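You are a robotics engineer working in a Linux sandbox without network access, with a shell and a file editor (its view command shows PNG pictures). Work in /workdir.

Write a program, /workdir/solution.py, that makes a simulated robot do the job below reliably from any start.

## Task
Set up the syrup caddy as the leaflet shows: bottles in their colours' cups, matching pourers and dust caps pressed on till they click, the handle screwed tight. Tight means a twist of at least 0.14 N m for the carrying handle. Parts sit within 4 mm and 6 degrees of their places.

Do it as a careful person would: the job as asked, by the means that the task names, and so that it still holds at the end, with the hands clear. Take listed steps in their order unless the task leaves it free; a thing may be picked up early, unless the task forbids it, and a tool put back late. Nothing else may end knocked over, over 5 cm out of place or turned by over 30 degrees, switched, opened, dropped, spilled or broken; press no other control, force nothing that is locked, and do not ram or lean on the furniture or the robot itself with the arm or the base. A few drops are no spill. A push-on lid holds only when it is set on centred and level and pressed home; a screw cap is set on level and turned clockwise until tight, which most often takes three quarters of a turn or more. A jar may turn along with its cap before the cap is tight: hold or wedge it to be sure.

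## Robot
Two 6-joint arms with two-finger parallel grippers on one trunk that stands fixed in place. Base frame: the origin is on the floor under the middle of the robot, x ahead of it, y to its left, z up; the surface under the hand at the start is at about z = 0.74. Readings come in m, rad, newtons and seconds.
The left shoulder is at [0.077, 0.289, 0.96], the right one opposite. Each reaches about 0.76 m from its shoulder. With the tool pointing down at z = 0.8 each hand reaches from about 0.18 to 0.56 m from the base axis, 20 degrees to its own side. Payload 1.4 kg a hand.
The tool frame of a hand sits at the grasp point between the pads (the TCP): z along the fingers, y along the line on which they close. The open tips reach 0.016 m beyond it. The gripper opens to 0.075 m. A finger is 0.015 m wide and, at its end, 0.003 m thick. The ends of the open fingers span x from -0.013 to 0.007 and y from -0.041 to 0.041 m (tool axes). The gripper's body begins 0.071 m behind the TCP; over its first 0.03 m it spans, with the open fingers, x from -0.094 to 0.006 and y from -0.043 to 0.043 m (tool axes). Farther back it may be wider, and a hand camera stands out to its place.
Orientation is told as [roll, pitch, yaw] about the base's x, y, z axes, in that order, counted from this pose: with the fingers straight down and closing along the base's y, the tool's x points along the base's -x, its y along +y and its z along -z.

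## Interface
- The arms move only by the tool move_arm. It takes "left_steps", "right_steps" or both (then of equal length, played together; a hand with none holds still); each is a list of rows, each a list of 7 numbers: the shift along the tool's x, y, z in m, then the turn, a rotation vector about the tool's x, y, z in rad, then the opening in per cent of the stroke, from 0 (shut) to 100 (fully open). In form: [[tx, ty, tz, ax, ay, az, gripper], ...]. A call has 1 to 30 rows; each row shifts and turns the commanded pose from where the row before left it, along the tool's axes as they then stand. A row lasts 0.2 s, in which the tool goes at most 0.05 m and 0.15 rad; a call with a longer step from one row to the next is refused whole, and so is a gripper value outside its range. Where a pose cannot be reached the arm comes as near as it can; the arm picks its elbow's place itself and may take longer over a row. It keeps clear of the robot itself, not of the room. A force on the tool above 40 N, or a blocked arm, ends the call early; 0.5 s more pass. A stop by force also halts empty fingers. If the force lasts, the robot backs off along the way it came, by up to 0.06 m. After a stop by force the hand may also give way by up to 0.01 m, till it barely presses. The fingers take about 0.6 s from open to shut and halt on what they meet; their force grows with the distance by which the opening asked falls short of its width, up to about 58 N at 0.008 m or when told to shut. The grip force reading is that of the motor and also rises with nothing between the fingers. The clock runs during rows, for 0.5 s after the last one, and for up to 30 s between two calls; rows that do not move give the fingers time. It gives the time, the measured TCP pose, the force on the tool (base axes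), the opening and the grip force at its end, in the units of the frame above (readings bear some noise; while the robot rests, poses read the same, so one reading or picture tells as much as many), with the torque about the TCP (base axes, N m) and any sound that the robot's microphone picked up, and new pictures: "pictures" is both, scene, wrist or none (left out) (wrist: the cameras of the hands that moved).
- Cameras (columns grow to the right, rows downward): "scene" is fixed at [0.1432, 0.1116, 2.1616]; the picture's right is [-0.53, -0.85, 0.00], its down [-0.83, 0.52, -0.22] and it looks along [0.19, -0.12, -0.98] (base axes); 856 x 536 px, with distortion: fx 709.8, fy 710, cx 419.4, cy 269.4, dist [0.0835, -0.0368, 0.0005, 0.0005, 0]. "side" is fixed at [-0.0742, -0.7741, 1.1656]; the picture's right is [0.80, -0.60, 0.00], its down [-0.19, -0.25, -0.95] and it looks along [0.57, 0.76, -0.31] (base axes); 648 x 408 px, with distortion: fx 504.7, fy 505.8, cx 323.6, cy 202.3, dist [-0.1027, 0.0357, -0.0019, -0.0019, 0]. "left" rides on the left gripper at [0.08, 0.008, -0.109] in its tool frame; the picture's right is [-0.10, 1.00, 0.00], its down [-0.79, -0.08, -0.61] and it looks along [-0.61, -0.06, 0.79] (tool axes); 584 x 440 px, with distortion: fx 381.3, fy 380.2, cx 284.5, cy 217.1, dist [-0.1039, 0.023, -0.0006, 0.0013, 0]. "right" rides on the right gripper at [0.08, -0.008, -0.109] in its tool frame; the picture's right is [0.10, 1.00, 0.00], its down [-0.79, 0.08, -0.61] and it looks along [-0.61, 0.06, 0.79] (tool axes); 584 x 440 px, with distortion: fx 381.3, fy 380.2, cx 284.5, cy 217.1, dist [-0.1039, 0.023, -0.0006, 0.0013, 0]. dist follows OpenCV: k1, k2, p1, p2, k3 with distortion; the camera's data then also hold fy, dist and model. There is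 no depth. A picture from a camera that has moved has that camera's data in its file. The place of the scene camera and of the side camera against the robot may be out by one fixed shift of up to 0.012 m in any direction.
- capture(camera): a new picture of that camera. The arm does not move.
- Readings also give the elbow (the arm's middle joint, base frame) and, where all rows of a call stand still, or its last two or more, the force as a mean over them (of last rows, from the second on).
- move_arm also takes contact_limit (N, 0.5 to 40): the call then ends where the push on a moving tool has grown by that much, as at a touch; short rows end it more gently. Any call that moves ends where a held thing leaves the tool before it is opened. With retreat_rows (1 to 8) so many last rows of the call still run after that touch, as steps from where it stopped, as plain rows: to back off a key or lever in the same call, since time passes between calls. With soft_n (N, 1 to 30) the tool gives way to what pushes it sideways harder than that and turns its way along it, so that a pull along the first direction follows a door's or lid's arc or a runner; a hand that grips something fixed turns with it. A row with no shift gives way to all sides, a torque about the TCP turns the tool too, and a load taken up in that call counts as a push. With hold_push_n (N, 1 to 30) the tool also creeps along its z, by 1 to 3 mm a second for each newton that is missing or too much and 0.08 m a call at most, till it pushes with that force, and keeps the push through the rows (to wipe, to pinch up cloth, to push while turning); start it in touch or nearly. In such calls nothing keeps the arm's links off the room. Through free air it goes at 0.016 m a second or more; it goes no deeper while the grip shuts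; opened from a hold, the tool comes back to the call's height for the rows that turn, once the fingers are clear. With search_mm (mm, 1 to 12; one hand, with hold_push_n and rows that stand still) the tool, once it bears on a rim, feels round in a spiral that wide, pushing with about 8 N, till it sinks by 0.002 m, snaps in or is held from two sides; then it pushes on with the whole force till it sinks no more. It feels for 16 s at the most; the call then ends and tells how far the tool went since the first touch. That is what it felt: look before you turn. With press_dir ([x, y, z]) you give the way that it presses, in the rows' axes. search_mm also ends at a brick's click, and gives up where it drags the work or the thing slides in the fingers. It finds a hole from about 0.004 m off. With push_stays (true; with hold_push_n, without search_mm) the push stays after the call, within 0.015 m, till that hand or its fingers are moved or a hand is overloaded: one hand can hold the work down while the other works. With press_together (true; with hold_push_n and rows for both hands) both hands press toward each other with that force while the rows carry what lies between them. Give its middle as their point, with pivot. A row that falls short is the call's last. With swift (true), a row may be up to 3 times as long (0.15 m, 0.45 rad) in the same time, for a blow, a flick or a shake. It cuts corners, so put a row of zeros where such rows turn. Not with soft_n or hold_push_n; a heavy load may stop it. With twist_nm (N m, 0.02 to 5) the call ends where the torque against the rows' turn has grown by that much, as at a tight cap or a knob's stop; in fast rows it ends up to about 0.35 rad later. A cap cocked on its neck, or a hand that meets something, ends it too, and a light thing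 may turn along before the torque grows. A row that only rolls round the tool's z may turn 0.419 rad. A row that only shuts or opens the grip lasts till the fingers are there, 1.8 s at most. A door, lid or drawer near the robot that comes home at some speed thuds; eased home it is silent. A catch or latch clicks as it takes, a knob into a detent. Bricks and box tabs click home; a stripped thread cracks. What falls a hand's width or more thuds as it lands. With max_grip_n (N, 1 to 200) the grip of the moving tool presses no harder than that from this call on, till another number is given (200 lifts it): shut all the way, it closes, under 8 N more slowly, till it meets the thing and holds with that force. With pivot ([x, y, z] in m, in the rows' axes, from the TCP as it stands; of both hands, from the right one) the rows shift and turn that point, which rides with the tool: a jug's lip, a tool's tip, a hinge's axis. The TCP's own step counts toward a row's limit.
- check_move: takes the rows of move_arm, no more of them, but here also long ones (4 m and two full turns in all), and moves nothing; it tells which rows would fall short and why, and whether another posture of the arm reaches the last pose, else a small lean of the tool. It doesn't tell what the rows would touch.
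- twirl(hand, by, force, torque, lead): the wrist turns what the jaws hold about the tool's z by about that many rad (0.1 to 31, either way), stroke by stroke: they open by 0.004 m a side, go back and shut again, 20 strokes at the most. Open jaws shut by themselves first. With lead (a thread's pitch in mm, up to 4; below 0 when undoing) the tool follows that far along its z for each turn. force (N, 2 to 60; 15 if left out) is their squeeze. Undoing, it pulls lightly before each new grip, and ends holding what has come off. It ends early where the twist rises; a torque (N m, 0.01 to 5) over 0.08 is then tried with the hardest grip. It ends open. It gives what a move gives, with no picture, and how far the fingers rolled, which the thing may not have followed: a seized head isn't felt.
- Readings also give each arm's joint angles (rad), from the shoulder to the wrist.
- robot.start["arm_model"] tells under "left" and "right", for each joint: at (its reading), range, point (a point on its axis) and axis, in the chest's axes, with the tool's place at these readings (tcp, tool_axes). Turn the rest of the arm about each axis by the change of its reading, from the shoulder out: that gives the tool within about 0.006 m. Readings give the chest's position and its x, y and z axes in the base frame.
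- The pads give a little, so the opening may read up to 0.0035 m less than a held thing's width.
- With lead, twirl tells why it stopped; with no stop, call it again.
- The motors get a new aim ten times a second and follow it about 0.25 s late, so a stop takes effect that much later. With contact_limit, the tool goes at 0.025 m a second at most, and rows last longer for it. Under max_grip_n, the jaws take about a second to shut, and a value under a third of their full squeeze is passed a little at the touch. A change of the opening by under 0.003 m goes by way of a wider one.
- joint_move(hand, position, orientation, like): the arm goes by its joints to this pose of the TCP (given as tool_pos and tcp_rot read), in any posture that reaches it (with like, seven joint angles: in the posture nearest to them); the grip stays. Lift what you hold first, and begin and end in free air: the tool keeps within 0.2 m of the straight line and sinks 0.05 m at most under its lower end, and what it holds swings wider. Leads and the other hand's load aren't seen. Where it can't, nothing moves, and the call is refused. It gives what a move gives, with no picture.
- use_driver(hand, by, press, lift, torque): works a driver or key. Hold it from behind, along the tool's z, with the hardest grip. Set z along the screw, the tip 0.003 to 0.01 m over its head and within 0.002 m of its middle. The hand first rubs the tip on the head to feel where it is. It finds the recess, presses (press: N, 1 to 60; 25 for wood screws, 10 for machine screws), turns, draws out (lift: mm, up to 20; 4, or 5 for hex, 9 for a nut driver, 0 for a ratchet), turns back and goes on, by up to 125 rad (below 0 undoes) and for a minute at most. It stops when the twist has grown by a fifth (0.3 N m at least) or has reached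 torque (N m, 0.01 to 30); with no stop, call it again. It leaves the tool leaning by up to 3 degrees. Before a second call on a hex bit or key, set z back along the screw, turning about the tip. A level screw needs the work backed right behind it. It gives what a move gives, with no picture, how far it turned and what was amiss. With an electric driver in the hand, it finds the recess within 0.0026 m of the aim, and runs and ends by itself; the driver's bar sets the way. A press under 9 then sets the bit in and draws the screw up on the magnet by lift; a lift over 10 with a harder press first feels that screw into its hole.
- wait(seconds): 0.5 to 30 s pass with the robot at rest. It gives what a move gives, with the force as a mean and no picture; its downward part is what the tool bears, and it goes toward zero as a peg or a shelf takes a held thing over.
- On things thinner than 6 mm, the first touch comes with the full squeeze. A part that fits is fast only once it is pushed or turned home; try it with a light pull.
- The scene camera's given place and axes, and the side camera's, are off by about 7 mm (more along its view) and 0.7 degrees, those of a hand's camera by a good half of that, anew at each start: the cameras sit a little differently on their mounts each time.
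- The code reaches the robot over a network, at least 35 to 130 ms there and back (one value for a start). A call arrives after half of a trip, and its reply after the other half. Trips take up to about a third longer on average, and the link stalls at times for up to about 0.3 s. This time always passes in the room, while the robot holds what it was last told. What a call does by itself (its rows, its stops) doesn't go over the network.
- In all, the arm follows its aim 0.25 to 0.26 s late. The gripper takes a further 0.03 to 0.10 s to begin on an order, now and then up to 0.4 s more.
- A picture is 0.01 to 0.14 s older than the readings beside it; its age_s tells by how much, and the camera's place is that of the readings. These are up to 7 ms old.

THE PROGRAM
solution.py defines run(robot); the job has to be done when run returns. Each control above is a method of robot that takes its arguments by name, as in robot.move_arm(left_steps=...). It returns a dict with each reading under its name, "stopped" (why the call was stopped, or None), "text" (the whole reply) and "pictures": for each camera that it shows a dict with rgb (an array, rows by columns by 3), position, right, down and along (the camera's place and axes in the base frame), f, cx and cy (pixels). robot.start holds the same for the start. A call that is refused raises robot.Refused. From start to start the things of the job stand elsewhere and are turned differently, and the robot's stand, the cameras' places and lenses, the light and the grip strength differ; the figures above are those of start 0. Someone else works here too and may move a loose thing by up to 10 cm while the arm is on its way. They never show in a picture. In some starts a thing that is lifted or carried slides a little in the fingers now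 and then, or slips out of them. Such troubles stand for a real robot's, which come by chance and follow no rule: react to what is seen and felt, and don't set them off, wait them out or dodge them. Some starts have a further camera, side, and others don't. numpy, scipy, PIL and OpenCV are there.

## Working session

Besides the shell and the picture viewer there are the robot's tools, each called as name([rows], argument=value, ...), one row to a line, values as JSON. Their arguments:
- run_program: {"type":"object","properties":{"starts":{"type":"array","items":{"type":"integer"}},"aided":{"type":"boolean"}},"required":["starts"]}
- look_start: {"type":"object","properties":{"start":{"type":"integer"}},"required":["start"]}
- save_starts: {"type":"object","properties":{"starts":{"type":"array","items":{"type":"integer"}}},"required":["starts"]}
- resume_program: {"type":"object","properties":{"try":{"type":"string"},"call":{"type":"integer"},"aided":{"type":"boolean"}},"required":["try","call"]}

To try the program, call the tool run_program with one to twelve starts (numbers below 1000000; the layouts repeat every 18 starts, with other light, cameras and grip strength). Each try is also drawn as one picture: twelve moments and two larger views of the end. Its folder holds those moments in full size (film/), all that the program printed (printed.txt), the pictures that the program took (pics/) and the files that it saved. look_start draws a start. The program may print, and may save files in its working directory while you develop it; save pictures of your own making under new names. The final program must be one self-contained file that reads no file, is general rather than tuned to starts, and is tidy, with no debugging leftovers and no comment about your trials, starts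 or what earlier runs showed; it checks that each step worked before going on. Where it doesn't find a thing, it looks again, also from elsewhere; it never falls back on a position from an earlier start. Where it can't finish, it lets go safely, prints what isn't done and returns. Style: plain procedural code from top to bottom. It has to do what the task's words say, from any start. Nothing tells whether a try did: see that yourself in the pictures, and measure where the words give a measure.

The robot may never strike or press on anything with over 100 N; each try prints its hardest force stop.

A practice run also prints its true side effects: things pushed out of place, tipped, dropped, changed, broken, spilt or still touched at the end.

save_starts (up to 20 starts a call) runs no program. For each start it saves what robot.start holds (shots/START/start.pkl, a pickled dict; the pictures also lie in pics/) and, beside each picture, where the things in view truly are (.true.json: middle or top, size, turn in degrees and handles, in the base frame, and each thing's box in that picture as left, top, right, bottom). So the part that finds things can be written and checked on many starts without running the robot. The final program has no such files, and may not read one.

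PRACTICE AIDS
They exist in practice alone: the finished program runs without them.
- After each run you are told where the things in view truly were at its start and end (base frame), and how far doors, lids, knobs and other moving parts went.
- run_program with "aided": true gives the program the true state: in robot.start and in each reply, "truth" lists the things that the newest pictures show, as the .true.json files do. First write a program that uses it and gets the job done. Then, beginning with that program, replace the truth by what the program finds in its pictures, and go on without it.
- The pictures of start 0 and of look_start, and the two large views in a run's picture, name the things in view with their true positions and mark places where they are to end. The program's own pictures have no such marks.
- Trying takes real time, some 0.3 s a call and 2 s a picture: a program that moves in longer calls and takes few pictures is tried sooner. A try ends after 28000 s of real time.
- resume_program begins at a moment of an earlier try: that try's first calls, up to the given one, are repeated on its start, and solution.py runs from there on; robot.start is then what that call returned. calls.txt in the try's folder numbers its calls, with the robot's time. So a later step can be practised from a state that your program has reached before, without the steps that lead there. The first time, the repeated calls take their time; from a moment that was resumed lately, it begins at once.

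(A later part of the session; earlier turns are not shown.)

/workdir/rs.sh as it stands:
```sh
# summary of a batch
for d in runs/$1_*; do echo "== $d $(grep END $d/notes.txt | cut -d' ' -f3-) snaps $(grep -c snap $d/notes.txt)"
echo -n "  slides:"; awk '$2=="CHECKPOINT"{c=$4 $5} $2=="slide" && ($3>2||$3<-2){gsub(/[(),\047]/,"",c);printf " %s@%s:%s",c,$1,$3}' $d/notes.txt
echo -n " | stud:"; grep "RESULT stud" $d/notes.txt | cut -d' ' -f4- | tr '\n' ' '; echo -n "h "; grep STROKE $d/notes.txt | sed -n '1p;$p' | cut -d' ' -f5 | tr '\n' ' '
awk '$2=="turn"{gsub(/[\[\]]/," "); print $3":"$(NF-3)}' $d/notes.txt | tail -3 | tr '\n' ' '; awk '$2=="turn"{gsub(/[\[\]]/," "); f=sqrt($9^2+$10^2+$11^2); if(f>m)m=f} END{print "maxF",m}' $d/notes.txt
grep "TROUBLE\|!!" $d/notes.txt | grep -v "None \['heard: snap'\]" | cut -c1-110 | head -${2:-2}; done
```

run_program(starts=[3,13,16,20,21,22,23,24,25,26], aided=true)

```text
start 3: the program ran to its end; ended at 38 s after 19 calls; force stops 0; side effects: none; picture: runs/015_start3/film.png
truly, at the start (base frame, m): syrup caddy base middle [0.616, 0.039, 0.762], turned -93.0 degrees; red syrup bottle middle [0.42, 0.274, 0.801], turned -78.0 degrees; green syrup bottle middle [0.618, 0.258, 0.801], turned -109.0 degrees; yellow syrup bottle middle [0.483, 0.435, 0.801], turned -101.0 degrees; blue syrup bottle middle [0.549, 0.249, 0.801], turned -100.0 degrees; purple syrup bottle middle [0.545, 0.351, 0.801], turned -82.0 degrees; red pourer middle [0.508, -0.258, 0.785], turned -95.0 degrees; red dust cap middle [0.45, -0.358, 0.782], turned -95.0 degrees; green pourer middle [0.5, -0.362, 0.785], turned -95.0 degrees; green dust cap middle [0.463, -0.202, 0.782], turned -95.0 degrees; yellow pourer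 middle [0.517, -0.155, 0.785], turned -95.0 degrees; yellow dust cap middle [0.454, -0.306, 0.782], turned -95.0 degrees; blue pourer middle [0.513, -0.206, 0.785], turned -95.0 degrees; blue dust cap middle [0.468, -0.15, 0.782], turned -95.0 degrees; purple pourer middle [0.504, -0.31, 0.785], turned -95.0 degrees; purple dust cap middle [0.459, -0.254, 0.782], turned -95.0 degrees
truly, at the end (base frame, m): syrup caddy base middle [0.616, 0.039, 0.762], turned -93.0 degrees; red syrup bottle middle [0.42, 0.274, 0.801], turned -78.0 degrees; green syrup bottle middle [0.618, 0.258, 0.801], turned -109.0 degrees; yellow syrup bottle middle [0.483, 0.435, 0.801], turned -101.0 degrees; blue syrup bottle middle [0.549, 0.249, 0.801], turned -100.0 degrees; purple syrup bottle middle [0.545, 0.351, 0.801], turned -82.0 degrees; red pourer middle [0.508, -0.258, 0.785], turned -95.0 degrees; red dust cap middle [0.45, -0.358, 0.782], turned -95.0 degrees; green pourer middle [0.5, -0.362, 0.785], turned -95.0 degrees; green dust cap middle [0.463, -0.202, 0.782], turned -95.0 degrees; yellow pourer middle [0.517, -0.155, 0.785], turned -95.0 degrees; yellow dust cap middle [0.454, -0.306, 0.782], turned -95.0 degrees; blue pourer middle [0.513, -0.206, 0.785], turned -95.0 degrees; blue dust cap middle [0.468, -0.15, 0.782], turned -95.0 degrees; purple pourer middle [0.504, -0.31, 0.785], turned -95.0 degrees; purple dust cap middle [0.459, -0.254, 0.782], turned -95.0 degrees
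Setback: the right hand has no free way
Setback: the right hand has no free way
Setback: the right hand has no free way
Setback: the right hand has no free way
Setback: the right hand has no free way
Giving up: too many setbacks
Setback: the right hand has no free way
Setback: the right hand has no free way
Setback: the right hand has no free way
Setback: the right hand has no free way
Setback: the right hand has no free way
Giving up: too many setbacks
Not fitted: red bottle, green bottle, yellow bottle, blue bottle, purple bottle, red pourer, green pourer, yellow pourer, blue pourer, purple pourer, red cap, green cap, yellow cap, blue cap, purple cap, handle

start 13: the program ran to its end; ended at 166 s after 112 calls; force stops 0; side effects: none; picture: runs/015_start13/film.png
truly, at the start (base frame, m): syrup caddy base middle [0.585, 0.06, 0.762], turned -101.0 degrees; red syrup bottle middle [0.494, 0.316, 0.801], turned -53.0 degrees; green syrup bottle middle [0.609, 0.296, 0.801], turned -64.0 degrees; yellow syrup bottle middle [0.448, 0.47, 0.801], turned -81.0 degrees; blue syrup bottle middle [0.513, 0.23, 0.801], turned -79.0 degrees; purple syrup bottle middle [0.552, 0.413, 0.801], turned -65.0 degrees; red pourer middle [0.563, -0.285, 0.785], turned -107.0 degrees; red dust cap middle [0.485, -0.37, 0.782], turned -107.0 degrees; green pourer middle [0.533, -0.384, 0.785], turned -107.0 degrees; green dust cap middle [0.531, -0.22, 0.782], turned -107.0 degrees; yellow pourer middle [0.594, -0.185, 0.785], turned -107.0 degrees; yellow dust cap middle [0.5, -0.32, 0.782], turned -107.0 degrees; blue pourer middle [0.578, -0.235, 0.785], turned -107.0 degrees; blue dust cap middle [0.546, -0.171, 0.782], turned -107.0 degrees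; purple pourer middle [0.548, -0.335, 0.785], turned -107.0 degrees; purple dust cap middle [0.515, -0.27, 0.782], turned -107.0 degrees
truly, at the end (base frame, m): syrup caddy base middle [0.426, 0.01, 0.762], turned -99.0 degrees; red syrup bottle middle [0.494, 0.316, 0.801], turned -53.0 degrees; green syrup bottle middle [0.609, 0.296, 0.801], turned -64.0 degrees; yellow syrup bottle middle [0.399, 0.191, 0.801], turned -124.0 degrees; blue syrup bottle middle [0.513, 0.23, 0.801], turned -79.0 degrees; purple syrup bottle middle [0.552, 0.413, 0.801], turned -65.0 degrees; red pourer middle [0.563, -0.285, 0.785], turned -107.0 degrees; red dust cap middle [0.485, -0.37, 0.782], turned -107.0 degrees; green pourer middle [0.533, -0.384, 0.785], turned -107.0 degrees; green dust cap middle [0.531, -0.22, 0.782], turned -107.0 degrees; yellow pourer middle [0.594, -0.185, 0.785], turned -107.0 degrees; yellow dust cap middle [0.5, -0.32, 0.782], turned -107.0 degrees; blue pourer middle [0.578, -0.235, 0.785], turned -107.0 degrees; blue dust cap middle [0.546, -0.171, 0.782], turned -107.0 degrees; purple pourer middle [0.548, -0.335, 0.785], turned -107.0 degrees; purple dust cap middle [0.515, -0.27, 0.782], turned -107.0 degrees
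Setback: the yellow bottle has shifted in the fingers
Setback: the yellow bottle has shifted in the fingers
Setback: the yellow bottle has shifted in the fingers
Setback: the yellow bottle has shifted in the fingers
Setback: the yellow bottle has shifted in the fingers
Giving up: too many setbacks
Setback: the yellow bottle is not where it was
Not fitted: red bottle, green bottle, yellow bottle, blue bottle, purple bottle, red pourer, green pourer, yellow pourer, blue pourer, purple pourer, red cap, green cap, yellow cap, blue cap, purple cap, handle

start 16: the program ran to its end; ended at 1312 s after 1089 calls; force stops 0; side effects: none; picture: runs/015_start16/film.png
truly, at the start (base frame, m): syrup caddy base middle [0.532, -0.041, 0.762], turned -73.0 degrees; red syrup bottle middle [0.393, 0.152, 0.801], turned -103.0 degrees; green syrup bottle middle [0.601, 0.187, 0.801], turned -76.0 degrees; yellow syrup bottle middle [0.467, 0.353, 0.801], turned -68.0 degrees; blue syrup bottle middle [0.528, 0.136, 0.801], turned -71.0 degrees; purple syrup bottle middle [0.582, 0.302, 0.801], turned -53.0 degrees; red pourer middle [0.492, -0.34, 0.785], turned -84.0 degrees; red dust cap middle [0.453, -0.449, 0.782], turned -84.0 degrees; green pourer middle [0.503, -0.443, 0.785], turned -84.0 degrees; green dust cap middle [0.437, -0.293, 0.782], turned -84.0 degrees; yellow pourer middle [0.481, -0.236, 0.785], turned -84.0 degrees; yellow dust cap middle [0.447, -0.397, 0.782], turned -84.0 degrees; blue pourer middle [0.486, -0.288, 0.785], turned -84.0 degrees; blue dust cap middle [0.431, -0.242, 0.782], turned -84.0 degrees; purple pourer middle [0.497, -0.392, 0.785], turned -84.0 degrees; purple dust cap middle [0.442, -0.345, 0.782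], turned -84.0 degrees
truly, at the end (base frame, m): syrup caddy base middle [0.416, 0.004, 0.762], turned -77.0 degrees; red syrup bottle middle [0.351, -0.012, 0.823], turned -126.0 degrees; green syrup bottle middle [0.412, -0.064, 0.823], turned -112.0 degrees; yellow syrup bottle middle [0.48, -0.021, 0.823], turned -111.0 degrees; blue syrup bottle middle [0.46, 0.055, 0.823], turned -95.0 degrees; purple syrup bottle middle [0.382, 0.063, 0.823], turned -103.0 degrees; red pourer middle [0.351, -0.012, 0.899], turned -33.0 degrees; red dust cap middle [0.351, -0.012, 0.928], turned -16.0 degrees; green pourer middle [0.412, -0.064, 0.899], turned 17.0 degrees; green dust cap middle [0.412, -0.064, 0.928], turned -50.0 degrees; yellow pourer middle [0.48, -0.021, 0.899], turned -60.0 degrees; yellow dust cap middle [0.48, -0.021, 0.928], turned -48.0 degrees; blue pourer middle [0.46, 0.055, 0.899], turned -43.0 degrees; blue dust cap middle [0.46, 0.055, 0.928], turned -51.0 degrees; purple pourer middle [0.382, 0.063, 0.899], turned 33.0 degrees; purple dust cap middle [0.382, 0.063, 0.928], turned 27.0 degrees
The caddy is set up.

start 20: the program ran to its end; ended at 1377 s after 1087 calls; force stops 0; side effects: none; picture: runs/015_start20/film.png
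truly, at the start (base frame, m): syrup caddy base middle [0.579, 0.066, 0.762], turned -79.0 degrees; red syrup bottle middle [0.481, 0.334, 0.801], turned -70.0 degrees; green syrup bottle middle [0.686, 0.261, 0.801], turned -112.0 degrees; yellow syrup bottle middle [0.407, 0.307, 0.801], turned -109.0 degrees; blue syrup bottle middle [0.595, 0.28, 0.801], turned -116.0 degrees; purple syrup bottle middle [0.649, 0.374, 0.801], turned -118.0 degrees; red pourer middle [0.506, -0.248, 0.785], turned -108.0 degrees; red dust cap middle [0.426, -0.331, 0.782], turned -108.0 degrees; green pourer middle [0.473, -0.347, 0.785], turned -108.0 degrees; green dust cap middle [0.474, -0.183, 0.782], turned -108.0 degrees; yellow pourer middle [0.538, -0.149, 0.785], turned -108.0 degrees; yellow dust cap middle [0.442, -0.282, 0.782], turned -108.0 degrees; blue pourer middle [0.522, -0.199, 0.785], turned -108.0 degrees; blue dust cap middle [0.491, -0.134, 0.782], turned -108.0 degrees; purple pourer middle [0.489, -0.297, 0.785], turned -108.0 degrees; purple dust cap middle [0.458, -0.232, 0.782], turned -108.0 degrees
truly, at the end (base frame, m): syrup caddy base middle [0.409, 0.015, 0.762], turned -76.0 degrees; red syrup bottle middle [0.344, 0.0, 0.823], turned -121.0 degrees; green syrup bottle middle [0.405, -0.052, 0.823], turned -148.0 degrees; yellow syrup bottle middle [0.473, -0.011, 0.823], turned -148.0 degrees; blue syrup bottle middle [0.455, 0.067, 0.823], turned -163.0 degrees; purple syrup bottle middle [0.373, 0.074, 0.823], turned -172.0 degrees; red pourer middle [0.344, 0.0, 0.899], turned -68.0 degrees; red dust cap middle [0.344, 0.0, 0.928], turned -62.0 degrees; green pourer middle [0.405, -0.052, 0.899], turned -64.0 degrees; green dust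 cap middle [0.405, -0.052, 0.928], turned -90.0 degrees; yellow pourer middle [0.473, -0.011, 0.899], turned -93.0 degrees; yellow dust cap middle [0.473, -0.011, 0.928], turned -64.0 degrees; blue pourer middle [0.455, 0.067, 0.899], turned -57.0 degrees; blue dust cap middle [0.455, 0.067, 0.928], turned -97.0 degrees; purple pourer middle [0.373, 0.074, 0.899], turned 6.0 degrees; purple dust cap middle [0.373, 0.074, 0.928], turned -8.0 degrees
The caddy is set up.

start 21: the program ran to its end; ended at 1423 s after 1109 calls; force stops 0; side effects: none; picture: runs/015_start21/film.png
truly, at the start (base frame, m): syrup caddy base middle [0.616, 0.039, 0.762], turned -93.0 degrees; red syrup bottle middle [0.42, 0.274, 0.801], turned -78.0 degrees; green syrup bottle middle [0.618, 0.258, 0.801], turned -109.0 degrees; yellow syrup bottle middle [0.483, 0.435, 0.801], turned -101.0 degrees; blue syrup bottle middle [0.549, 0.249, 0.801], turned -100.0 degrees; purple syrup bottle middle [0.545, 0.351, 0.801], turned -82.0 degrees; red pourer middle [0.508, -0.258, 0.785], turned -95.0 degrees; red dust cap middle [0.45, -0.358, 0.782], turned -95.0 degrees; green pourer middle [0.5, -0.362, 0.785], turned -95.0 degrees; green dust cap middle [0.463, -0.202, 0.782], turned -95.0 degrees; yellow pourer middle [0.517, -0.155, 0.785], turned -95.0 degrees; yellow dust cap middle [0.454, -0.306, 0.782], turned -95.0 degrees; blue pourer middle [0.513, -0.206, 0.785], turned -95.0 degrees; blue dust cap middle [0.468, -0.15, 0.782], turned -95.0 degrees; purple pourer middle [0.504, -0.31, 0.785], turned -95.0 degrees; purple dust cap middle [0.459, -0.254, 0.782], turned -95.0 degrees
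truly, at the end (base frame, m): syrup caddy base middle [0.422, 0.003, 0.762], turned -90.0 degrees; red syrup bottle middle [0.355, 0.004, 0.823], turned -120.0 degrees; green syrup bottle middle [0.402, -0.061, 0.823], turned -123.0 degrees; yellow syrup bottle middle [0.478, -0.036, 0.823], turned -157.0 degrees; blue syrup bottle middle [0.478, 0.044, 0.823], turned -156.0 degrees; purple syrup bottle middle [0.402, 0.068, 0.823], turned -74.0 degrees; red pourer middle [0.355, 0.004, 0.899], turned -54.0 degrees; red dust cap middle [0.355, 0.004, 0.928], turned -62.0 degrees; green pourer middle [0.402, -0.061, 0.899], turned -49.0 degrees; green dust cap middle [0.402, -0.061, 0.928], turned -72.0 degrees; yellow pourer middle [0.478, -0.036, 0.899], turned -78.0 degrees; yellow dust cap middle [0.478, -0.036, 0.928], turned -61.0 degrees; blue pourer middle [0.478, 0.044, 0.899], turned -61.0 degrees; blue dust cap middle [0.478, 0.044, 0.928], turned -57.0 degrees; purple pourer middle [0.402, 0.068, 0.899], turned 8.0 degrees; purple dust cap middle [0.402, 0.068, 0.928], turned 12.0 degrees
The caddy is set up.

start 22: the program ran to its end; ended at 1316 s after 1083 calls; force stops 0; side effects: none; picture: runs/015_start22/film.png
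truly, at the start (base frame, m): syrup caddy base middle [0.591, 0.008, 0.762], turned -87.0 degrees; red syrup bottle middle [0.359, 0.161, 0.801], turned -80.0 degrees; green syrup bottle middle [0.643, 0.27, 0.801], turned -73.0 degrees; yellow syrup bottle middle [0.419, 0.333, 0.801], turned -98.0 degrees; blue syrup bottle middle [0.518, 0.214, 0.801], turned -68.0 degrees; purple syrup bottle middle [0.513, 0.306, 0.801], turned -87.0 degrees; red pourer middle [0.479, -0.283, 0.785], turned -67.0 degrees; red dust cap middle [0.473, -0.398, 0.782], turned -67.0 degrees; green pourer middle [0.519, -0.379, 0.785], turned -67.0 degrees; green dust cap middle [0.413, -0.254, 0.782], turned -67.0 degrees; yellow pourer middle [0.439, -0.187, 0.785], turned -67.0 degrees; yellow dust cap middle [0.453, -0.35, 0.782], turned -67.0 degrees; blue pourer middle [0.459, -0.235, 0.785], turned -67.0 degrees; blue dust cap middle [0.393, -0.206, 0.782], turned -67.0 degrees; purple pourer middle [0.499, -0.331, 0.785], turned -67.0 degrees; purple dust cap middle [0.433, -0.302, 0.782], turned -67.0 degrees
truly, at the end (base frame, m): syrup caddy base middle [0.422, -0.001, 0.762], turned -87.0 degrees; red syrup bottle middle [0.355, -0.006, 0.823], turned -104.0 degrees; green syrup bottle middle [0.405, -0.067, 0.823], turned -70.0 degrees; yellow syrup bottle middle [0.48, -0.04, 0.823], turned -144.0 degrees; blue syrup bottle middle [0.476, 0.04, 0.823], turned -90.0 degrees; purple syrup bottle middle [0.399, 0.063, 0.823], turned -124.0 degrees; red pourer middle [0.355, -0.006, 0.899], turned -26.0 degrees; red dust cap middle [0.355, -0.006, 0.928], turned -4.0 degrees; green pourer middle [0.405, -0.067, 0.899], turned 37.0 degrees; green dust cap middle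 [0.405, -0.067, 0.928], turned -45.0 degrees; yellow pourer middle [0.48, -0.04, 0.899], turned -51.0 degrees; yellow dust cap middle [0.48, -0.04, 0.928], turned -28.0 degrees; blue pourer middle [0.476, 0.04, 0.899], turned -41.0 degrees; blue dust cap middle [0.476, 0.04, 0.928], turned -44.0 degrees; purple pourer middle [0.399, 0.063, 0.899], turned 31.0 degrees; purple dust cap middle [0.399, 0.063, 0.928], turned 27.0 degrees
Setback: the handle is not where it was
The caddy is set up.

start 23: the program ran to its end; ended at 38 s after 19 calls; force stops 0; side effects: none; picture: runs/015_start23/film.png
truly, at the start (base frame, m): syrup caddy base middle [0.542, 0.048, 0.762], turned -96.0 degrees; red syrup bottle middle [0.393, 0.229, 0.801], turned -104.0 degrees; green syrup bottle middle [0.648, 0.263, 0.801], turned -74.0 degrees; yellow syrup bottle middle [0.498, 0.464, 0.801], turned -76.0 degrees; blue syrup bottle middle [0.566, 0.218, 0.801], turned -73.0 degrees; purple syrup bottle middle [0.561, 0.347, 0.801], turned -118.0 degrees; red pourer middle [0.521, -0.278, 0.785], turned -99.0 degrees; red dust cap middle [0.455, -0.373, 0.782], turned -99.0 degrees; green pourer middle [0.504, -0.381, 0.785], turned -99.0 degrees; green dust cap middle [0.48, -0.219, 0.782], turned -99.0 degrees; yellow pourer middle [0.538, -0.176, 0.785], turned -99.0 degrees; yellow dust cap middle [0.463, -0.322, 0.782], turned -99.0 degrees; blue pourer middle [0.529, -0.227, 0.785], turned -99.0 degrees; blue dust cap middle [0.488, -0.168, 0.782], turned -99.0 degrees; purple pourer middle [0.513, -0.33, 0.785], turned -99.0 degrees; purple dust cap middle [0.472, -0.27, 0.782], turned -99.0 degrees
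truly, at the end (base frame, m): syrup caddy base middle [0.542, 0.048, 0.762], turned -96.0 degrees; red syrup bottle middle [0.393, 0.229, 0.801], turned -104.0 degrees; green syrup bottle middle [0.648, 0.263, 0.801], turned -74.0 degrees; yellow syrup bottle middle [0.498, 0.464, 0.801], turned -76.0 degrees; blue syrup bottle middle [0.566, 0.218, 0.801], turned -73.0 degrees; purple syrup bottle middle [0.561, 0.347, 0.801], turned -118.0 degrees; red pourer middle [0.521, -0.278, 0.785], turned -99.0 degrees; red dust cap middle [0.455, -0.373, 0.782], turned -99.0 degrees; green pourer middle [0.504, -0.381, 0.785], turned -99.0 degrees; green dust cap middle [0.48, -0.219, 0.782], turned -99.0 degrees; yellow pourer middle [0.538, -0.176, 0.785], turned -99.0 degrees; yellow dust cap middle [0.463, -0.322, 0.782], turned -99.0 degrees; blue pourer middle [0.529, -0.227, 0.785], turned -99.0 degrees; blue dust cap middle [0.488, -0.168, 0.782], turned -99.0 degrees; purple pourer middle [0.513, -0.33, 0.785], turned -99.0 degrees; purple dust cap middle [0.472, -0.27, 0.782], turned -99.0 degrees
Setback: the right hand has no free way
Setback: the right hand has no free way
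Setback: the right hand has no free way
Setback: the right hand has no free way
Setback: the right hand has no free way
Giving up: too many setbacks
Setback: the right hand has no free way
Setback: the right hand has no free way
Setback: the right hand has no free way
Setback: the right hand has no free way
Setback: the right hand has no free way
Giving up: too many setbacks
Not fitted: red bottle, green bottle, yellow bottle, blue bottle, purple bottle, red pourer, green pourer, yellow pourer, blue pourer, purple pourer, red cap, green cap, yellow cap, blue cap, purple cap, handle

start 24: the program ran to its end; ended at 1331 s after 1082 calls; force stops 0; side effects: none; picture: runs/015_start24/film.png
truly, at the start (base frame, m): syrup caddy base middle [0.575, -0.001, 0.762], turned -78.0 degrees; red syrup bottle middle [0.428, 0.204, 0.801], turned -107.0 degrees; green syrup bottle middle [0.631, 0.203, 0.801], turned -75.0 degrees; yellow syrup bottle middle [0.537, 0.318, 0.801], turned -78.0 degrees; blue syrup bottle middle [0.531, 0.204, 0.801], turned -103.0 degrees; purple syrup bottle middle [0.696, 0.305, 0.801], turned -64.0 degrees; red pourer middle [0.498, -0.282, 0.785], turned -65.0 degrees; red dust cap middle [0.495, -0.398, 0.782], turned -65.0 degrees; green pourer middle [0.541, -0.377, 0.785], turned -65.0 degrees; green dust cap middle [0.43, -0.256, 0.782], turned -65.0 degrees; yellow pourer middle [0.454, -0.188, 0.785], turned -65.0 degrees; yellow dust cap middle [0.474, -0.35, 0.782], turned -65.0 degrees; blue pourer middle [0.476, -0.235, 0.785], turned -65.0 degrees; blue dust cap middle [0.409, -0.208, 0.782], turned -65.0 degrees; purple pourer middle [0.519, -0.33, 0.785], turned -65.0 degrees; purple dust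 cap middle [0.452, -0.303, 0.782], turned -65.0 degrees
truly, at the end (base frame, m): syrup caddy base middle [0.414, -0.003, 0.762], turned -78.0 degrees; red syrup bottle middle [0.348, -0.018, 0.823], turned -141.0 degrees; green syrup bottle middle [0.407, -0.071, 0.823], turned -88.0 degrees; yellow syrup bottle middle [0.476, -0.031, 0.823], turned -118.0 degrees; blue syrup bottle middle [0.46, 0.047, 0.823], turned -125.0 degrees; purple syrup bottle middle [0.381, 0.055, 0.823], turned -102.0 degrees; red pourer middle [0.348, -0.018, 0.899], turned -27.0 degrees; red dust cap middle [0.348, -0.018, 0.928], turned -8.0 degrees; green pourer middle [0.407, -0.071, 0.899], turned 17.0 degrees; green dust cap middle [0.407, -0.071, 0.928], turned -42.0 degrees; yellow pourer middle [0.476, -0.031, 0.899], turned -48.0 degrees; yellow dust cap middle [0.476, -0.031, 0.928], turned -14.0 degrees; blue pourer middle [0.46, 0.047, 0.899], turned -40.0 degrees; blue dust cap middle [0.46, 0.047, 0.928], turned -40.0 degrees; purple pourer middle [0.381, 0.055, 0.899], turned 28.0 degrees; purple dust cap middle [0.381, 0.055, 0.928], turned 24.0 degrees
The caddy is set up.

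start 25: the program ran to its end; ended at 1408 s after 1127 calls; force stops 0; side effects: none; picture: runs/015_start25/film.png
truly, at the start (base frame, m): syrup caddy base middle [0.535, 0.056, 0.762], turned -76.0 degrees; red syrup bottle middle [0.488, 0.299, 0.801], turned -95.0 degrees; green syrup bottle middle [0.643, 0.267, 0.801], turned -82.0 degrees; yellow syrup bottle middle [0.415, 0.434, 0.801], turned -60.0 degrees; blue syrup bottle middle [0.569, 0.296, 0.801], turned -119.0 degrees; purple syrup bottle middle [0.693, 0.372, 0.801], turned -76.0 degrees; red pourer middle [0.532, -0.255, 0.785], turned -85.0 degrees; red dust cap middle [0.492, -0.363, 0.782], turned -85.0 degrees; green pourer middle [0.542, -0.358, 0.785], turned -85.0 degrees; green dust cap middle [0.477, -0.208, 0.782], turned -85.0 degrees; yellow pourer middle [0.522, -0.151, 0.785], turned -85.0 degrees; yellow dust cap middle [0.487, -0.311, 0.782], turned -85.0 degrees; blue pourer middle [0.527, -0.203, 0.785], turned -85.0 degrees; blue dust cap middle [0.473, -0.156, 0.782], turned -85.0 degrees; purple pourer middle [0.537, -0.307, 0.785], turned -85.0 degrees; purple dust cap middle [0.482, -0.259, 0.782], turned -85.0 degrees
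truly, at the end (base frame, m): syrup caddy base middle [0.421, 0.008, 0.762], turned -73.0 degrees; red syrup bottle middle [0.356, -0.012, 0.823], turned -143.0 degrees; green syrup bottle middle [0.42, -0.06, 0.823], turned -88.0 degrees; yellow syrup bottle middle [0.485, -0.014, 0.823], turned -119.0 degrees; blue syrup bottle middle [0.463, 0.063, 0.823], turned -144.0 degrees; purple syrup bottle middle [0.383, 0.064, 0.823], turned -119.0 degrees; red pourer middle [0.356, -0.012, 0.899], turned -46.0 degrees; red dust cap middle [0.356, -0.012, 0.928], turned -32.0 degrees; green pourer middle [0.42, -0.06, 0.899], turned -46.0 degrees; green dust cap middle [0.42, -0.06, 0.928], turned -63.0 degrees; yellow pourer middle [0.485, -0.014, 0.899], turned -69.0 degrees; yellow dust cap middle [0.485, -0.014, 0.928], turned -48.0 degrees; blue pourer middle [0.463, 0.063, 0.899], turned -56.0 degrees; blue dust cap middle [0.463, 0.063, 0.928], turned -55.0 degrees; purple pourer middle [0.383, 0.064, 0.899], turned 27.0 degrees; purple dust cap middle [0.383, 0.064, 0.928], turned 19.0 degrees
The caddy is set up.

start 26: the program ran to its end; ended at 1348 s after 1085 calls; force stops 0; side effects: none; picture: runs/015_start26/film.png
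truly, at the start (base frame, m): syrup caddy base middle [0.59, 0.055, 0.762], turned -105.0 degrees; red syrup bottle middle [0.408, 0.333, 0.801], turned -97.0 degrees; green syrup bottle middle [0.682, 0.254, 0.801], turned -79.0 degrees; yellow syrup bottle middle [0.484, 0.374, 0.801], turned -55.0 degrees; blue syrup bottle middle [0.377, 0.191, 0.801], turned -95.0 degrees; purple syrup bottle middle [0.578, 0.281, 0.801], turned -52.0 degrees; red pourer middle [0.558, -0.249, 0.785], turned -87.0 degrees; red dust cap middle [0.513, -0.356, 0.782], turned -87.0 degrees; green pourer middle [0.563, -0.353, 0.785], turned -87.0 degrees; green dust cap middle [0.505, -0.2, 0.782], turned -87.0 degrees; yellow pourer middle [0.552, -0.145, 0.785], turned -87.0 degrees; yellow dust cap middle [0.51, -0.304, 0.782], turned -87.0 degrees; blue pourer middle [0.555, -0.197, 0.785], turned -87.0 degrees; blue dust cap middle [0.503, -0.148, 0.782], turned -87.0 degrees; purple pourer middle [0.56, -0.301, 0.785], turned -87.0 degrees; purple dust cap middle [0.508, -0.252, 0.782], turned -87.0 degrees
truly, at the end (base frame, m): syrup caddy base middle [0.401, 0.006, 0.762], turned -105.0 degrees; red syrup bottle middle [0.336, 0.024, 0.823], turned -146.0 degrees; green syrup bottle middle [0.366, -0.052, 0.823], turned -123.0 degrees; yellow syrup bottle middle [0.445, -0.046, 0.823], turned -107.0 degrees; blue syrup bottle middle [0.466, 0.03, 0.823], turned -118.0 degrees; purple syrup bottle middle [0.398, 0.074, 0.823], turned -82.0 degrees; red pourer middle [0.336, 0.024, 0.899], turned -45.0 degrees; red dust cap middle [0.336, 0.024, 0.928], turned -61.0 degrees; green pourer middle [0.366, -0.052, 0.899], turned -48.0 degrees; green dust cap middle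 [0.366, -0.052, 0.928], turned -57.0 degrees; yellow pourer middle [0.445, -0.046, 0.899], turned -72.0 degrees; yellow dust cap middle [0.445, -0.046, 0.928], turned -54.0 degrees; blue pourer middle [0.466, 0.03, 0.899], turned -62.0 degrees; blue dust cap middle [0.466, 0.03, 0.928], turned -62.0 degrees; purple pourer middle [0.398, 0.074, 0.899], turned 20.0 degrees; purple dust cap middle [0.398, 0.074, 0.928], turned -34.0 degrees
The caddy is set up.
```

```bash
cd /workdir && bash rs.sh 015 2>&1 | head -150
```

```text
== runs/015_start13 real 259 s cpu 13 s snaps 0
  slides: @55:-3.0 @64:3.0 @73:3.0 @82:6.0 @91:6.0 | stud:h maxF 
55 TROUBLE the yellow bottle has shifted in the fingers
64 TROUBLE the yellow bottle has shifted in the fingers
== runs/015_start16 real 1230 s cpu 63 s snaps 10
  slides: | stud:[-0.3 -0.4  4. ] h 4.1 1.4 1424:0.24 1432:0.7 1440:0.7 maxF 8.18046
== runs/015_start20 real 1291 s cpu 74 s snaps 10
  slides: | stud:[-0.2  0.1  4.3] h 3.6 1.5 1432:0.24 1440:0.62 1448:0.56 maxF 5.84979
== runs/015_start21 real 1405 s cpu 72 s snaps 10
  slides: | stud:[0.1 1.3 4.6] h 3.8 1.3 1424:0.17 1432:0.53 1440:0.76 maxF 6.76314
== runs/015_start22 real 1247 s cpu 64 s snaps 10
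  slides: | stud:[0.6 0.1 2.9] h 4.3 1.6 1432:0.14 1440:0.47 1448:0.48 maxF 6.37887
708 TROUBLE the handle is not where it was
== runs/015_start23 real 64 s cpu 24 s snaps 0
  slides: | stud:h maxF 
1 TROUBLE the right hand has no free way
3 TROUBLE the right hand has no free way
== runs/015_start24 real 1239 s cpu 65 s snaps 10
  slides: | stud:[-0.1  0.1  2.4] h 4.0 3.0 1432:0.28 1440:0.39 1448:0.52 maxF 7.78781
== runs/015_start25 real 1311 s cpu 70 s snaps 10
  slides: | stud:[-1.1  2.  10.3] [-0.  -0.7  3.9] h 3.6 1.6 1432:0.26 1440:0.54 1448:0.56 maxF 8.11973
== runs/015_start26 real 1365 s cpu 64 s snaps 10
  slides: | stud:[0.1 0.3 4.6] h 3.8 3.0 1432:0.23 1440:0.58 1448:0.62 maxF 6.06383
== runs/015_start3 real 86 s cpu 23 s snaps 0
  slides: | stud:h maxF 
1 TROUBLE the right hand has no free way
3 TROUBLE the right hand has no free way
```

```bash
cd /workdir && wc -l src/*.py && cat src/a_head.py
```

```text
  320 src/a_head.py
  499 src/b_vision.py
  183 src/c_motion.py
  499 src/d_skills.py
   68 src/e_job.py
   90 src/z_dev.py
 1659 total
"""Sets up the syrup caddy in the leaflet's order: bottles, pourers, dust caps, handle.

Every part of the kit is round, so it is described by its profile. One Kalman filter holds the
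poses of all parts together with the errors of the arms and the cameras, and each picture refines
it by matching the parts' outlines. Lengths are in m and angles in rad unless told otherwise.
"""
import cv2
import numpy as np
from scipy.ndimage import gaussian_filter1d
from scipy.optimize import linear_sum_assignment
from scipy.spatial.transform import Rotation

MM = 0.001
DEG = np.pi / 180
UP = np.array([0.0, 0.0, 1.0])
TOOL_DOWN = np.diag([-1.0, 1.0, -1.0])
HANDS = {"left": 1, "right": -1}
TABLE = 0.74
COLOURS = ["red", "green", "yellow", "blue", "purple"]

# Paints that are told by colour: lowest and highest hue (degrees) and least saturation.
PAINTS = {"red": (-20, 15, 0.4), "green": (75, 165, 0.25), "yellow": (36.5, 68, 0.55),
          "blue": (195, 244, 0.3), "purple": (252, 318, 0.22),
          "red syrup": (-22, 17, 0.24), "green syrup": (70, 170, 0.13), "yellow syrup": (35, 68, 0.3),
          "blue syrup": (195, 244, 0.2), "purple syrup": (252, 325, 0.13),
          "wood": (17, 38, 0.3), "knob": (-10, 34, 0.18)}

# Profiles in mm: radius, height and the paint up to the next point. "own" is the part's colour,
# "plain" shows by its contrast alone, and "glass" only hides what is behind it.
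SHAPES = {
    "caddy": [[(106, 0, None), (106, 18, None), (104.7, 20.9, "wood"), (102, 22, "wood"), (0, 22, None)],
              [(11.7, 22, None), (11.7, 35.6, "plain"), (5.9, 35.6, None), (4, 33.6, None)]],
    "cup": [[(27.1, 0, "own"), (27.2, 21.2, "own"), (26.9, 21.6, "own"), (24.4, 21.6, "own"),
             (23.2, 19.6, "own"), (23.2, 0, None)]],
    "bottle": [[(19, 3.6, "own syrup"), (19.7, 83.1, "own syrup"), (0, 83.1, None)],
               [(22.3, 29.1, "own"), (22.3, 32.8, "plain"), (22.3, 59.1, "own"), (22.3, 65.2, None)],
               [(0, 0, "glass"), (22, 0, "glass"), (22, 88, "glass"), (11.2, 108, "glass"),
                (12, 122, "glass"), (9, 122, None)]],
    "pourer": [[(0, 0, "plain"), (5.7, 0, "plain"), (6.1, 3.5, "plain"), (7.9, 6.5, None), (7.9, 19.8, None),
                (12.5, 19.8, "own"), (12.6, 30.4, "own"), (12.2, 31.2, "own"), (8.9, 31.4, "plain"),
                (4.7, 33, "plain"), (2.85, 69.5, "plain"), (0, 70, None)]],
    "cap": [[(0, 0, "own"), (7.9, 0, "own"), (7.7, 22.4, "own"), (5, 24.7, "own"), (0, 25, None)]],
    "handle": [[(0, 0, None), (3.9, 0, None), (3.9, 11.5, None), (5.9, 11.5, None), (5.9, 181, None),
                (9.9, 181, "knob"), (16.5, 184.2, "knob"), (16.5, 205.5, None), (8, 211, None), (0, 212, None)]],
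    "sleeve": [[(9.4, 25, "plain"), (9.4, 79, "plain"), (7.5, 79, None)]],
    "rack": [],
}
# The room that each part takes up, as cylinders in mm: radius, foot and top.
SOLIDS = {"caddy": [(106, 0, 22), (12, 22, 36)], "cup": [(27.3, 0, 22)],
          "bottle": [(22.3, 0, 95), (18, 95, 105), (12.5, 105, 122)],
          "pourer": [(9, 0, 20), (12.6, 20, 32), (4.7, 32, 70)], "cap": [(8, 0, 25)],
          "handle": [(6, 0, 178), (17, 178, 212)], "sleeve": [(9.4, 25, 79)], "rack": [],
          "hand": [(66, -100, 16), (48, -300, -100)], "camera": [(28, -28, 12)]}
WEIGHTS = {"bottle": 2.2, "handle": 2.2}
CUP_CIRCLE = 68 * MM
CADDY_RADIUS = 106 * MM
PITCH = 1.25 * MM
RACK_SIZE = np.array([325, 96, 30]) * MM
RACK_PITCH = 52 * MM
RACK_ROWS = {"pourer": 25 * MM, "cap": -25 * MM}
RACK_HEIGHTS = {"pourer": 10 * MM, "cap": 30 * MM, "handle": 5 * MM, "sleeve": 5 * MM}

# A finger's sections in mm, tool axes: z, least x and thickness. Its back lies at x = 7.
FINGER = [(16, 2, 3), (0, -9, 6.5), (-20, -27, 11.5), (-40, -52, 19), (-62, -92, 26)]
FINGERTIP = np.array([4.5, 1.5, 16.3]) * MM
STROKE = 0.075
JOINT_STIFFNESS = np.array([200, 200, 200, 17, 10, 10])

ARM = {}
NODE = {}
FILTER = {}


class Trouble(Exception):
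    """A step did not work."""


# ---------------------------------------------------------------- geometry

def unit(v):
    return v / np.maximum(np.linalg.norm(v, axis=-1, keepdims=True), 1e-12)


def turn(vector):
    return cv2.Rodrigues(np.array(vector, float))[0]


def turn_vector(matrix):
    return Rotation.from_matrix(matrix).as_rotvec()


def squared(axes):
    """The rotation nearest to three rounded axes."""
    return Rotation.from_matrix(np.transpose(axes)).as_matrix()


def heading(angle):
    return np.array([np.cos(angle), np.sin(angle), 0.0])


def frame(place=(0, 0, 0), axes=np.eye(3)):
    pose = np.eye(4)
    pose[:3, :3], pose[:3, 3] = axes, place
    return pose


def inverse(pose):
    return frame(-pose[:3, 3] @ pose[:3, :3], pose[:3, :3].T)


def carry(pose, points):
    return np.asarray(points) @ pose[:3, :3].T + pose[:3, 3]


def raised(pose, height):
    return frame(height * UP) @ pose


def gap(start, end):
    """Shift and turn, in base axes, that lead from one pose to another."""
    return np.r_[end[:3, 3] - start[:3, 3], turn_vector(end[:3, :3] @ start[:3, :3].T)]


def nudged(pose, step):
    return frame(pose[:3, 3] + step[:3], turn(step[3:]) @ pose[:3, :3])


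def adjoint(pose):
    """Maps a small motion in a pose's own axes to one about the base's origin."""
    axes = pose[:3, :3]
    return np.block([[axes, np.cross(pose[:3, 3], axes.T).T], [np.zeros((3, 3)), axes]])


def tool_pose(place, yaw, lean):
    """The tool closing along a level line, its fingers leaning out from straight down."""
    return frame(place, turn(yaw * UP) @ turn([0, -lean, 0]) @ TOOL_DOWN)


def tilt(pose):
    return np.arccos(np.clip(pose[2, 2], -1, 1))


# ---------------------------------------------------------------- the arms' kinematics

def forward(hand, joints):
    """The tool's pose, and how it moves with each joint."""
    arm = ARM[hand]
    axes, shift, points, lines = np.eye(3), np.zeros(3), [], []
    for point, line, angle in zip(arm["points"], arm["lines"], joints - arm["at"]):
        points.append(axes @ point + shift)
        lines.append(axes @ line)
        axes = axes @ turn(line * angle)
        shift = points[-1] - axes @ point
    pose = frame(shift, axes) @ arm["tool"]
    return pose, np.hstack([np.cross(lines, pose[:3, 3] - points), lines]).T


def solve_joints(hand, goal):
    """The joints' readings at a true pose, or None unless it lies well within the arm's reach."""
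    joints, weight = ARM[hand]["joints"], np.array([1, 1, 1, 0.3, 0.3, 0.3])
    for _ in range(12):
        pose, moves = forward(hand, joints + ARM[hand]["offsets"])
        miss, moves = gap(pose, goal) * weight, moves * weight[:, None]
        if np.linalg.norm(miss) < 0.05 * MM:
            return joints
        step = np.linalg.solve(moves.T @ moves + 1e-5 * np.eye(6), moves.T @ miss)
        joints = np.clip(joints + step / max(1, abs(step).max() / 0.5), *ARM[hand]["limits"])
    return None


# ---------------------------------------------------------------- the filter
# A node is a pose relative to its parent, with six error terms: shift and turn in its own axes.

def add_node(name, parent, pose, spread, kind=None, colour=""):
    if name not in NODE:
        size = len(FILTER["cov"])
        FILTER["cov"] = np.pad(FILTER["cov"], (0, 6))
        NODE[name] = {"slot": slice(size, size + 6), "kind": kind, "colour": colour}
    NODE[name].update(parent=parent, pose=pose)
    slot = NODE[name]["slot"]
    FILTER["cov"][slot, :] = FILTER["cov"][:, slot] = 0
    loosen(name, spread)


def spread_of(level=0.0, height=0.0, lean=0.0, spin=0.0):
    """Standard deviations of a node from mm and degrees."""
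    return np.array([level * MM, level * MM, height * MM, lean * DEG, lean * DEG, spin * DEG])


def loosen(name, spread, about=None):
    """Makes a node less certain, in its own axes or in those of another pose."""
    ways = np.diag(spread) if about is None else adjoint(inverse(pose_of(name)) @ about) * spread
    slot = NODE[name]["slot"]
    FILTER["cov"][slot, slot] += ways @ ways.T


def pose_of(name):
    if name is None:
        return np.eye(4)
    above = ARM[name]["flange"] if name in ARM else pose_of(NODE[name]["parent"])
    return above @ NODE[name]["pose"]


def place_of(name):
    return pose_of(name)[:3, 3]


def lineage(name):
    return [] if name is None else [name] + lineage(NODE[name]["parent"])


def things():
    return [name for name in NODE if NODE[name]["kind"]]


def riders(bearer):
    """The things that move with a hand or with a thing, that one included."""
    return [name for name in things() if bearer in lineage(name)]


def motion_of(name):
    """How a node moves in the base frame with each of the filter's error terms."""
    moves = np.zeros((6, len(FILTER["cov"])))
    for link in lineage(name):
        moves[:, NODE[link]["slot"]] = adjoint(pose_of(link))
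        if link in ARM:
            moves[:, NODE[link + " joints"]["slot"]] = ARM[link]["moves"]
    return moves


def place_flange(hand):
    """Where the hand is by its readings and the joints' estimated offsets."""
    arm = ARM[hand]
    pose, moves = forward(hand, arm["joints"] + arm["offsets"])
    arm["flange"] = pose @ inverse(forward(hand, arm["joints"])[0]) @ arm["read"]
    arm["moves"] = adjoint(frame(pose[:3, 3])) @ moves


def correct(step):
    for node in NODE.values():
        part = step[node["slot"]]
        node["pose"] = node["pose"] @ frame(part[:3], turn(part[3:]))
    for hand, arm in ARM.items():
        arm["offsets"] = arm["offsets"] + step[NODE[hand + " joints"]["slot"]]
        place_flange(hand)


def attach(name, parent):
    """From now on the node rides with another parent."""
    pose, node = pose_of(name), NODE[name]
    change = np.eye(len(FILTER["cov"]))
    change[node["slot"]] = adjoint(inverse(pose)) @ (motion_of(name) - motion_of(parent))
    FILTER["cov"] = change @ FILTER["cov"] @ change.T
    node.update(parent=parent, pose=inverse(pose_of(parent)) @ pose)


def weigh_in(information, pull, done):
    """One pass of the iterated update. Gives the whole correction and the covariance after it."""
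    cov = FILTER["cov"]
    cov = np.linalg.solve(np.eye(len(cov)) + cov @ information, cov)
    total = cov @ (pull + information @ done)
    correct(total - done)
    return total, (cov + cov.T) / 2


def tell(rates, misses, spread):
    """Tells the filter how far some linear functions of its error terms are off."""
    rates = np.array(rates) / spread
    FILTER["cov"] = weigh_in(rates.T @ rates, rates.T @ misses / spread, np.zeros(rates.shape[1]))[1]


def take_readings(reply):
    """Keeps a reply's readings. What the offsets leave unexplained fades as an arm moves."""
    for hand, arm in ARM.items():
        joints = np.array(reply[hand + "_joint angles"])[arm["used"]]
        way = np.linalg.norm(joints - arm["joints"])
        axes = Rotation.from_euler("xyz", reply[hand + "_tcp_rot"]).as_matrix() @ TOOL_DOWN
        arm.update(joints=joints, read=frame(reply[hand + "_tool_pos"], axes),
                   opening=reply[hand + "_opening"], torque=np.array(reply[hand + "_torque"]),
                   force=np.array(reply.get(hand + "_mean force", reply[hand + "_ft_force"])))
        place_flange(hand)
        if way > 0.004:
            node, kept = NODE[hand], np.exp(-0.01 - way / 1.5)
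            node["pose"] = nudged(np.eye(4), kept * gap(np.eye(4), node["pose"]))
            FILTER["cov"][node["slot"], :] *= kept
            FILTER["cov"][:, node["slot"]] *= kept
            loosen(hand, spread_of(1, 1, 0.25, 0.25) * np.sqrt(1 - kept ** 2))


def begin(start):
    """Sets up the arms' models and the filter."""
    for table in (ARM, NODE, FILTER):
        table.clear()
    FILTER["cov"] = np.zeros((0, 0))
    chest = frame(start["chest position"], squared(start["chest axes"]))
    for hand in HANDS:
        model = start["arm_model"][hand]
        low, high = np.array(model["range"]).T
        used = high > low
        low, high = low[used] + 0.08, high[used] - 0.08
        low[2], high[3] = max(low[2], 0.55), high[3] - 0.07
        ARM[hand] = {"used": used, "limits": (low, high), "at": np.array(model["at"])[used],
                     "points": carry(chest, model["point"])[used],
                     "lines": unit(np.array(model["axis"])[used] @ chest[:3, :3].T),
                     "tool": chest @ frame(model["tcp"], squared(model["tool_axes"])),
                     "joints": np.array(start[hand + "_joint angles"])[used],
                     "offsets": np.zeros(6), "grip": STROKE}
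    take_readings(start)
    add_node("scene camera", None, camera_pose(start["pictures"]["scene"]), spread_of(11, 15, 0.7, 0.7))
    for hand, arm in ARM.items():
        arm["aim"] = arm["read"]
        mount = inverse(arm["read"]) @ camera_pose(start["pictures"][hand])
        add_node(hand + " joints", None, np.eye(4), np.full(6, 0.04))
        add_node(hand, None, np.eye(4), spread_of(1, 1, 0.25, 0.25))
        add_node(hand + " camera", hand, mount, spread_of(3, 6, 0.4, 0.4))
        # The joints' offsets turn the tool by degrees but shift it by millimetres only.
        shifts, slot = forward(hand, arm["joints"])[1][:3] / (8 * MM), NODE[hand + " joints"]["slot"]
        FILTER["cov"][slot, slot] = np.linalg.inv(np.eye(6) / 0.04 ** 2 + shifts.T @ shifts)
```

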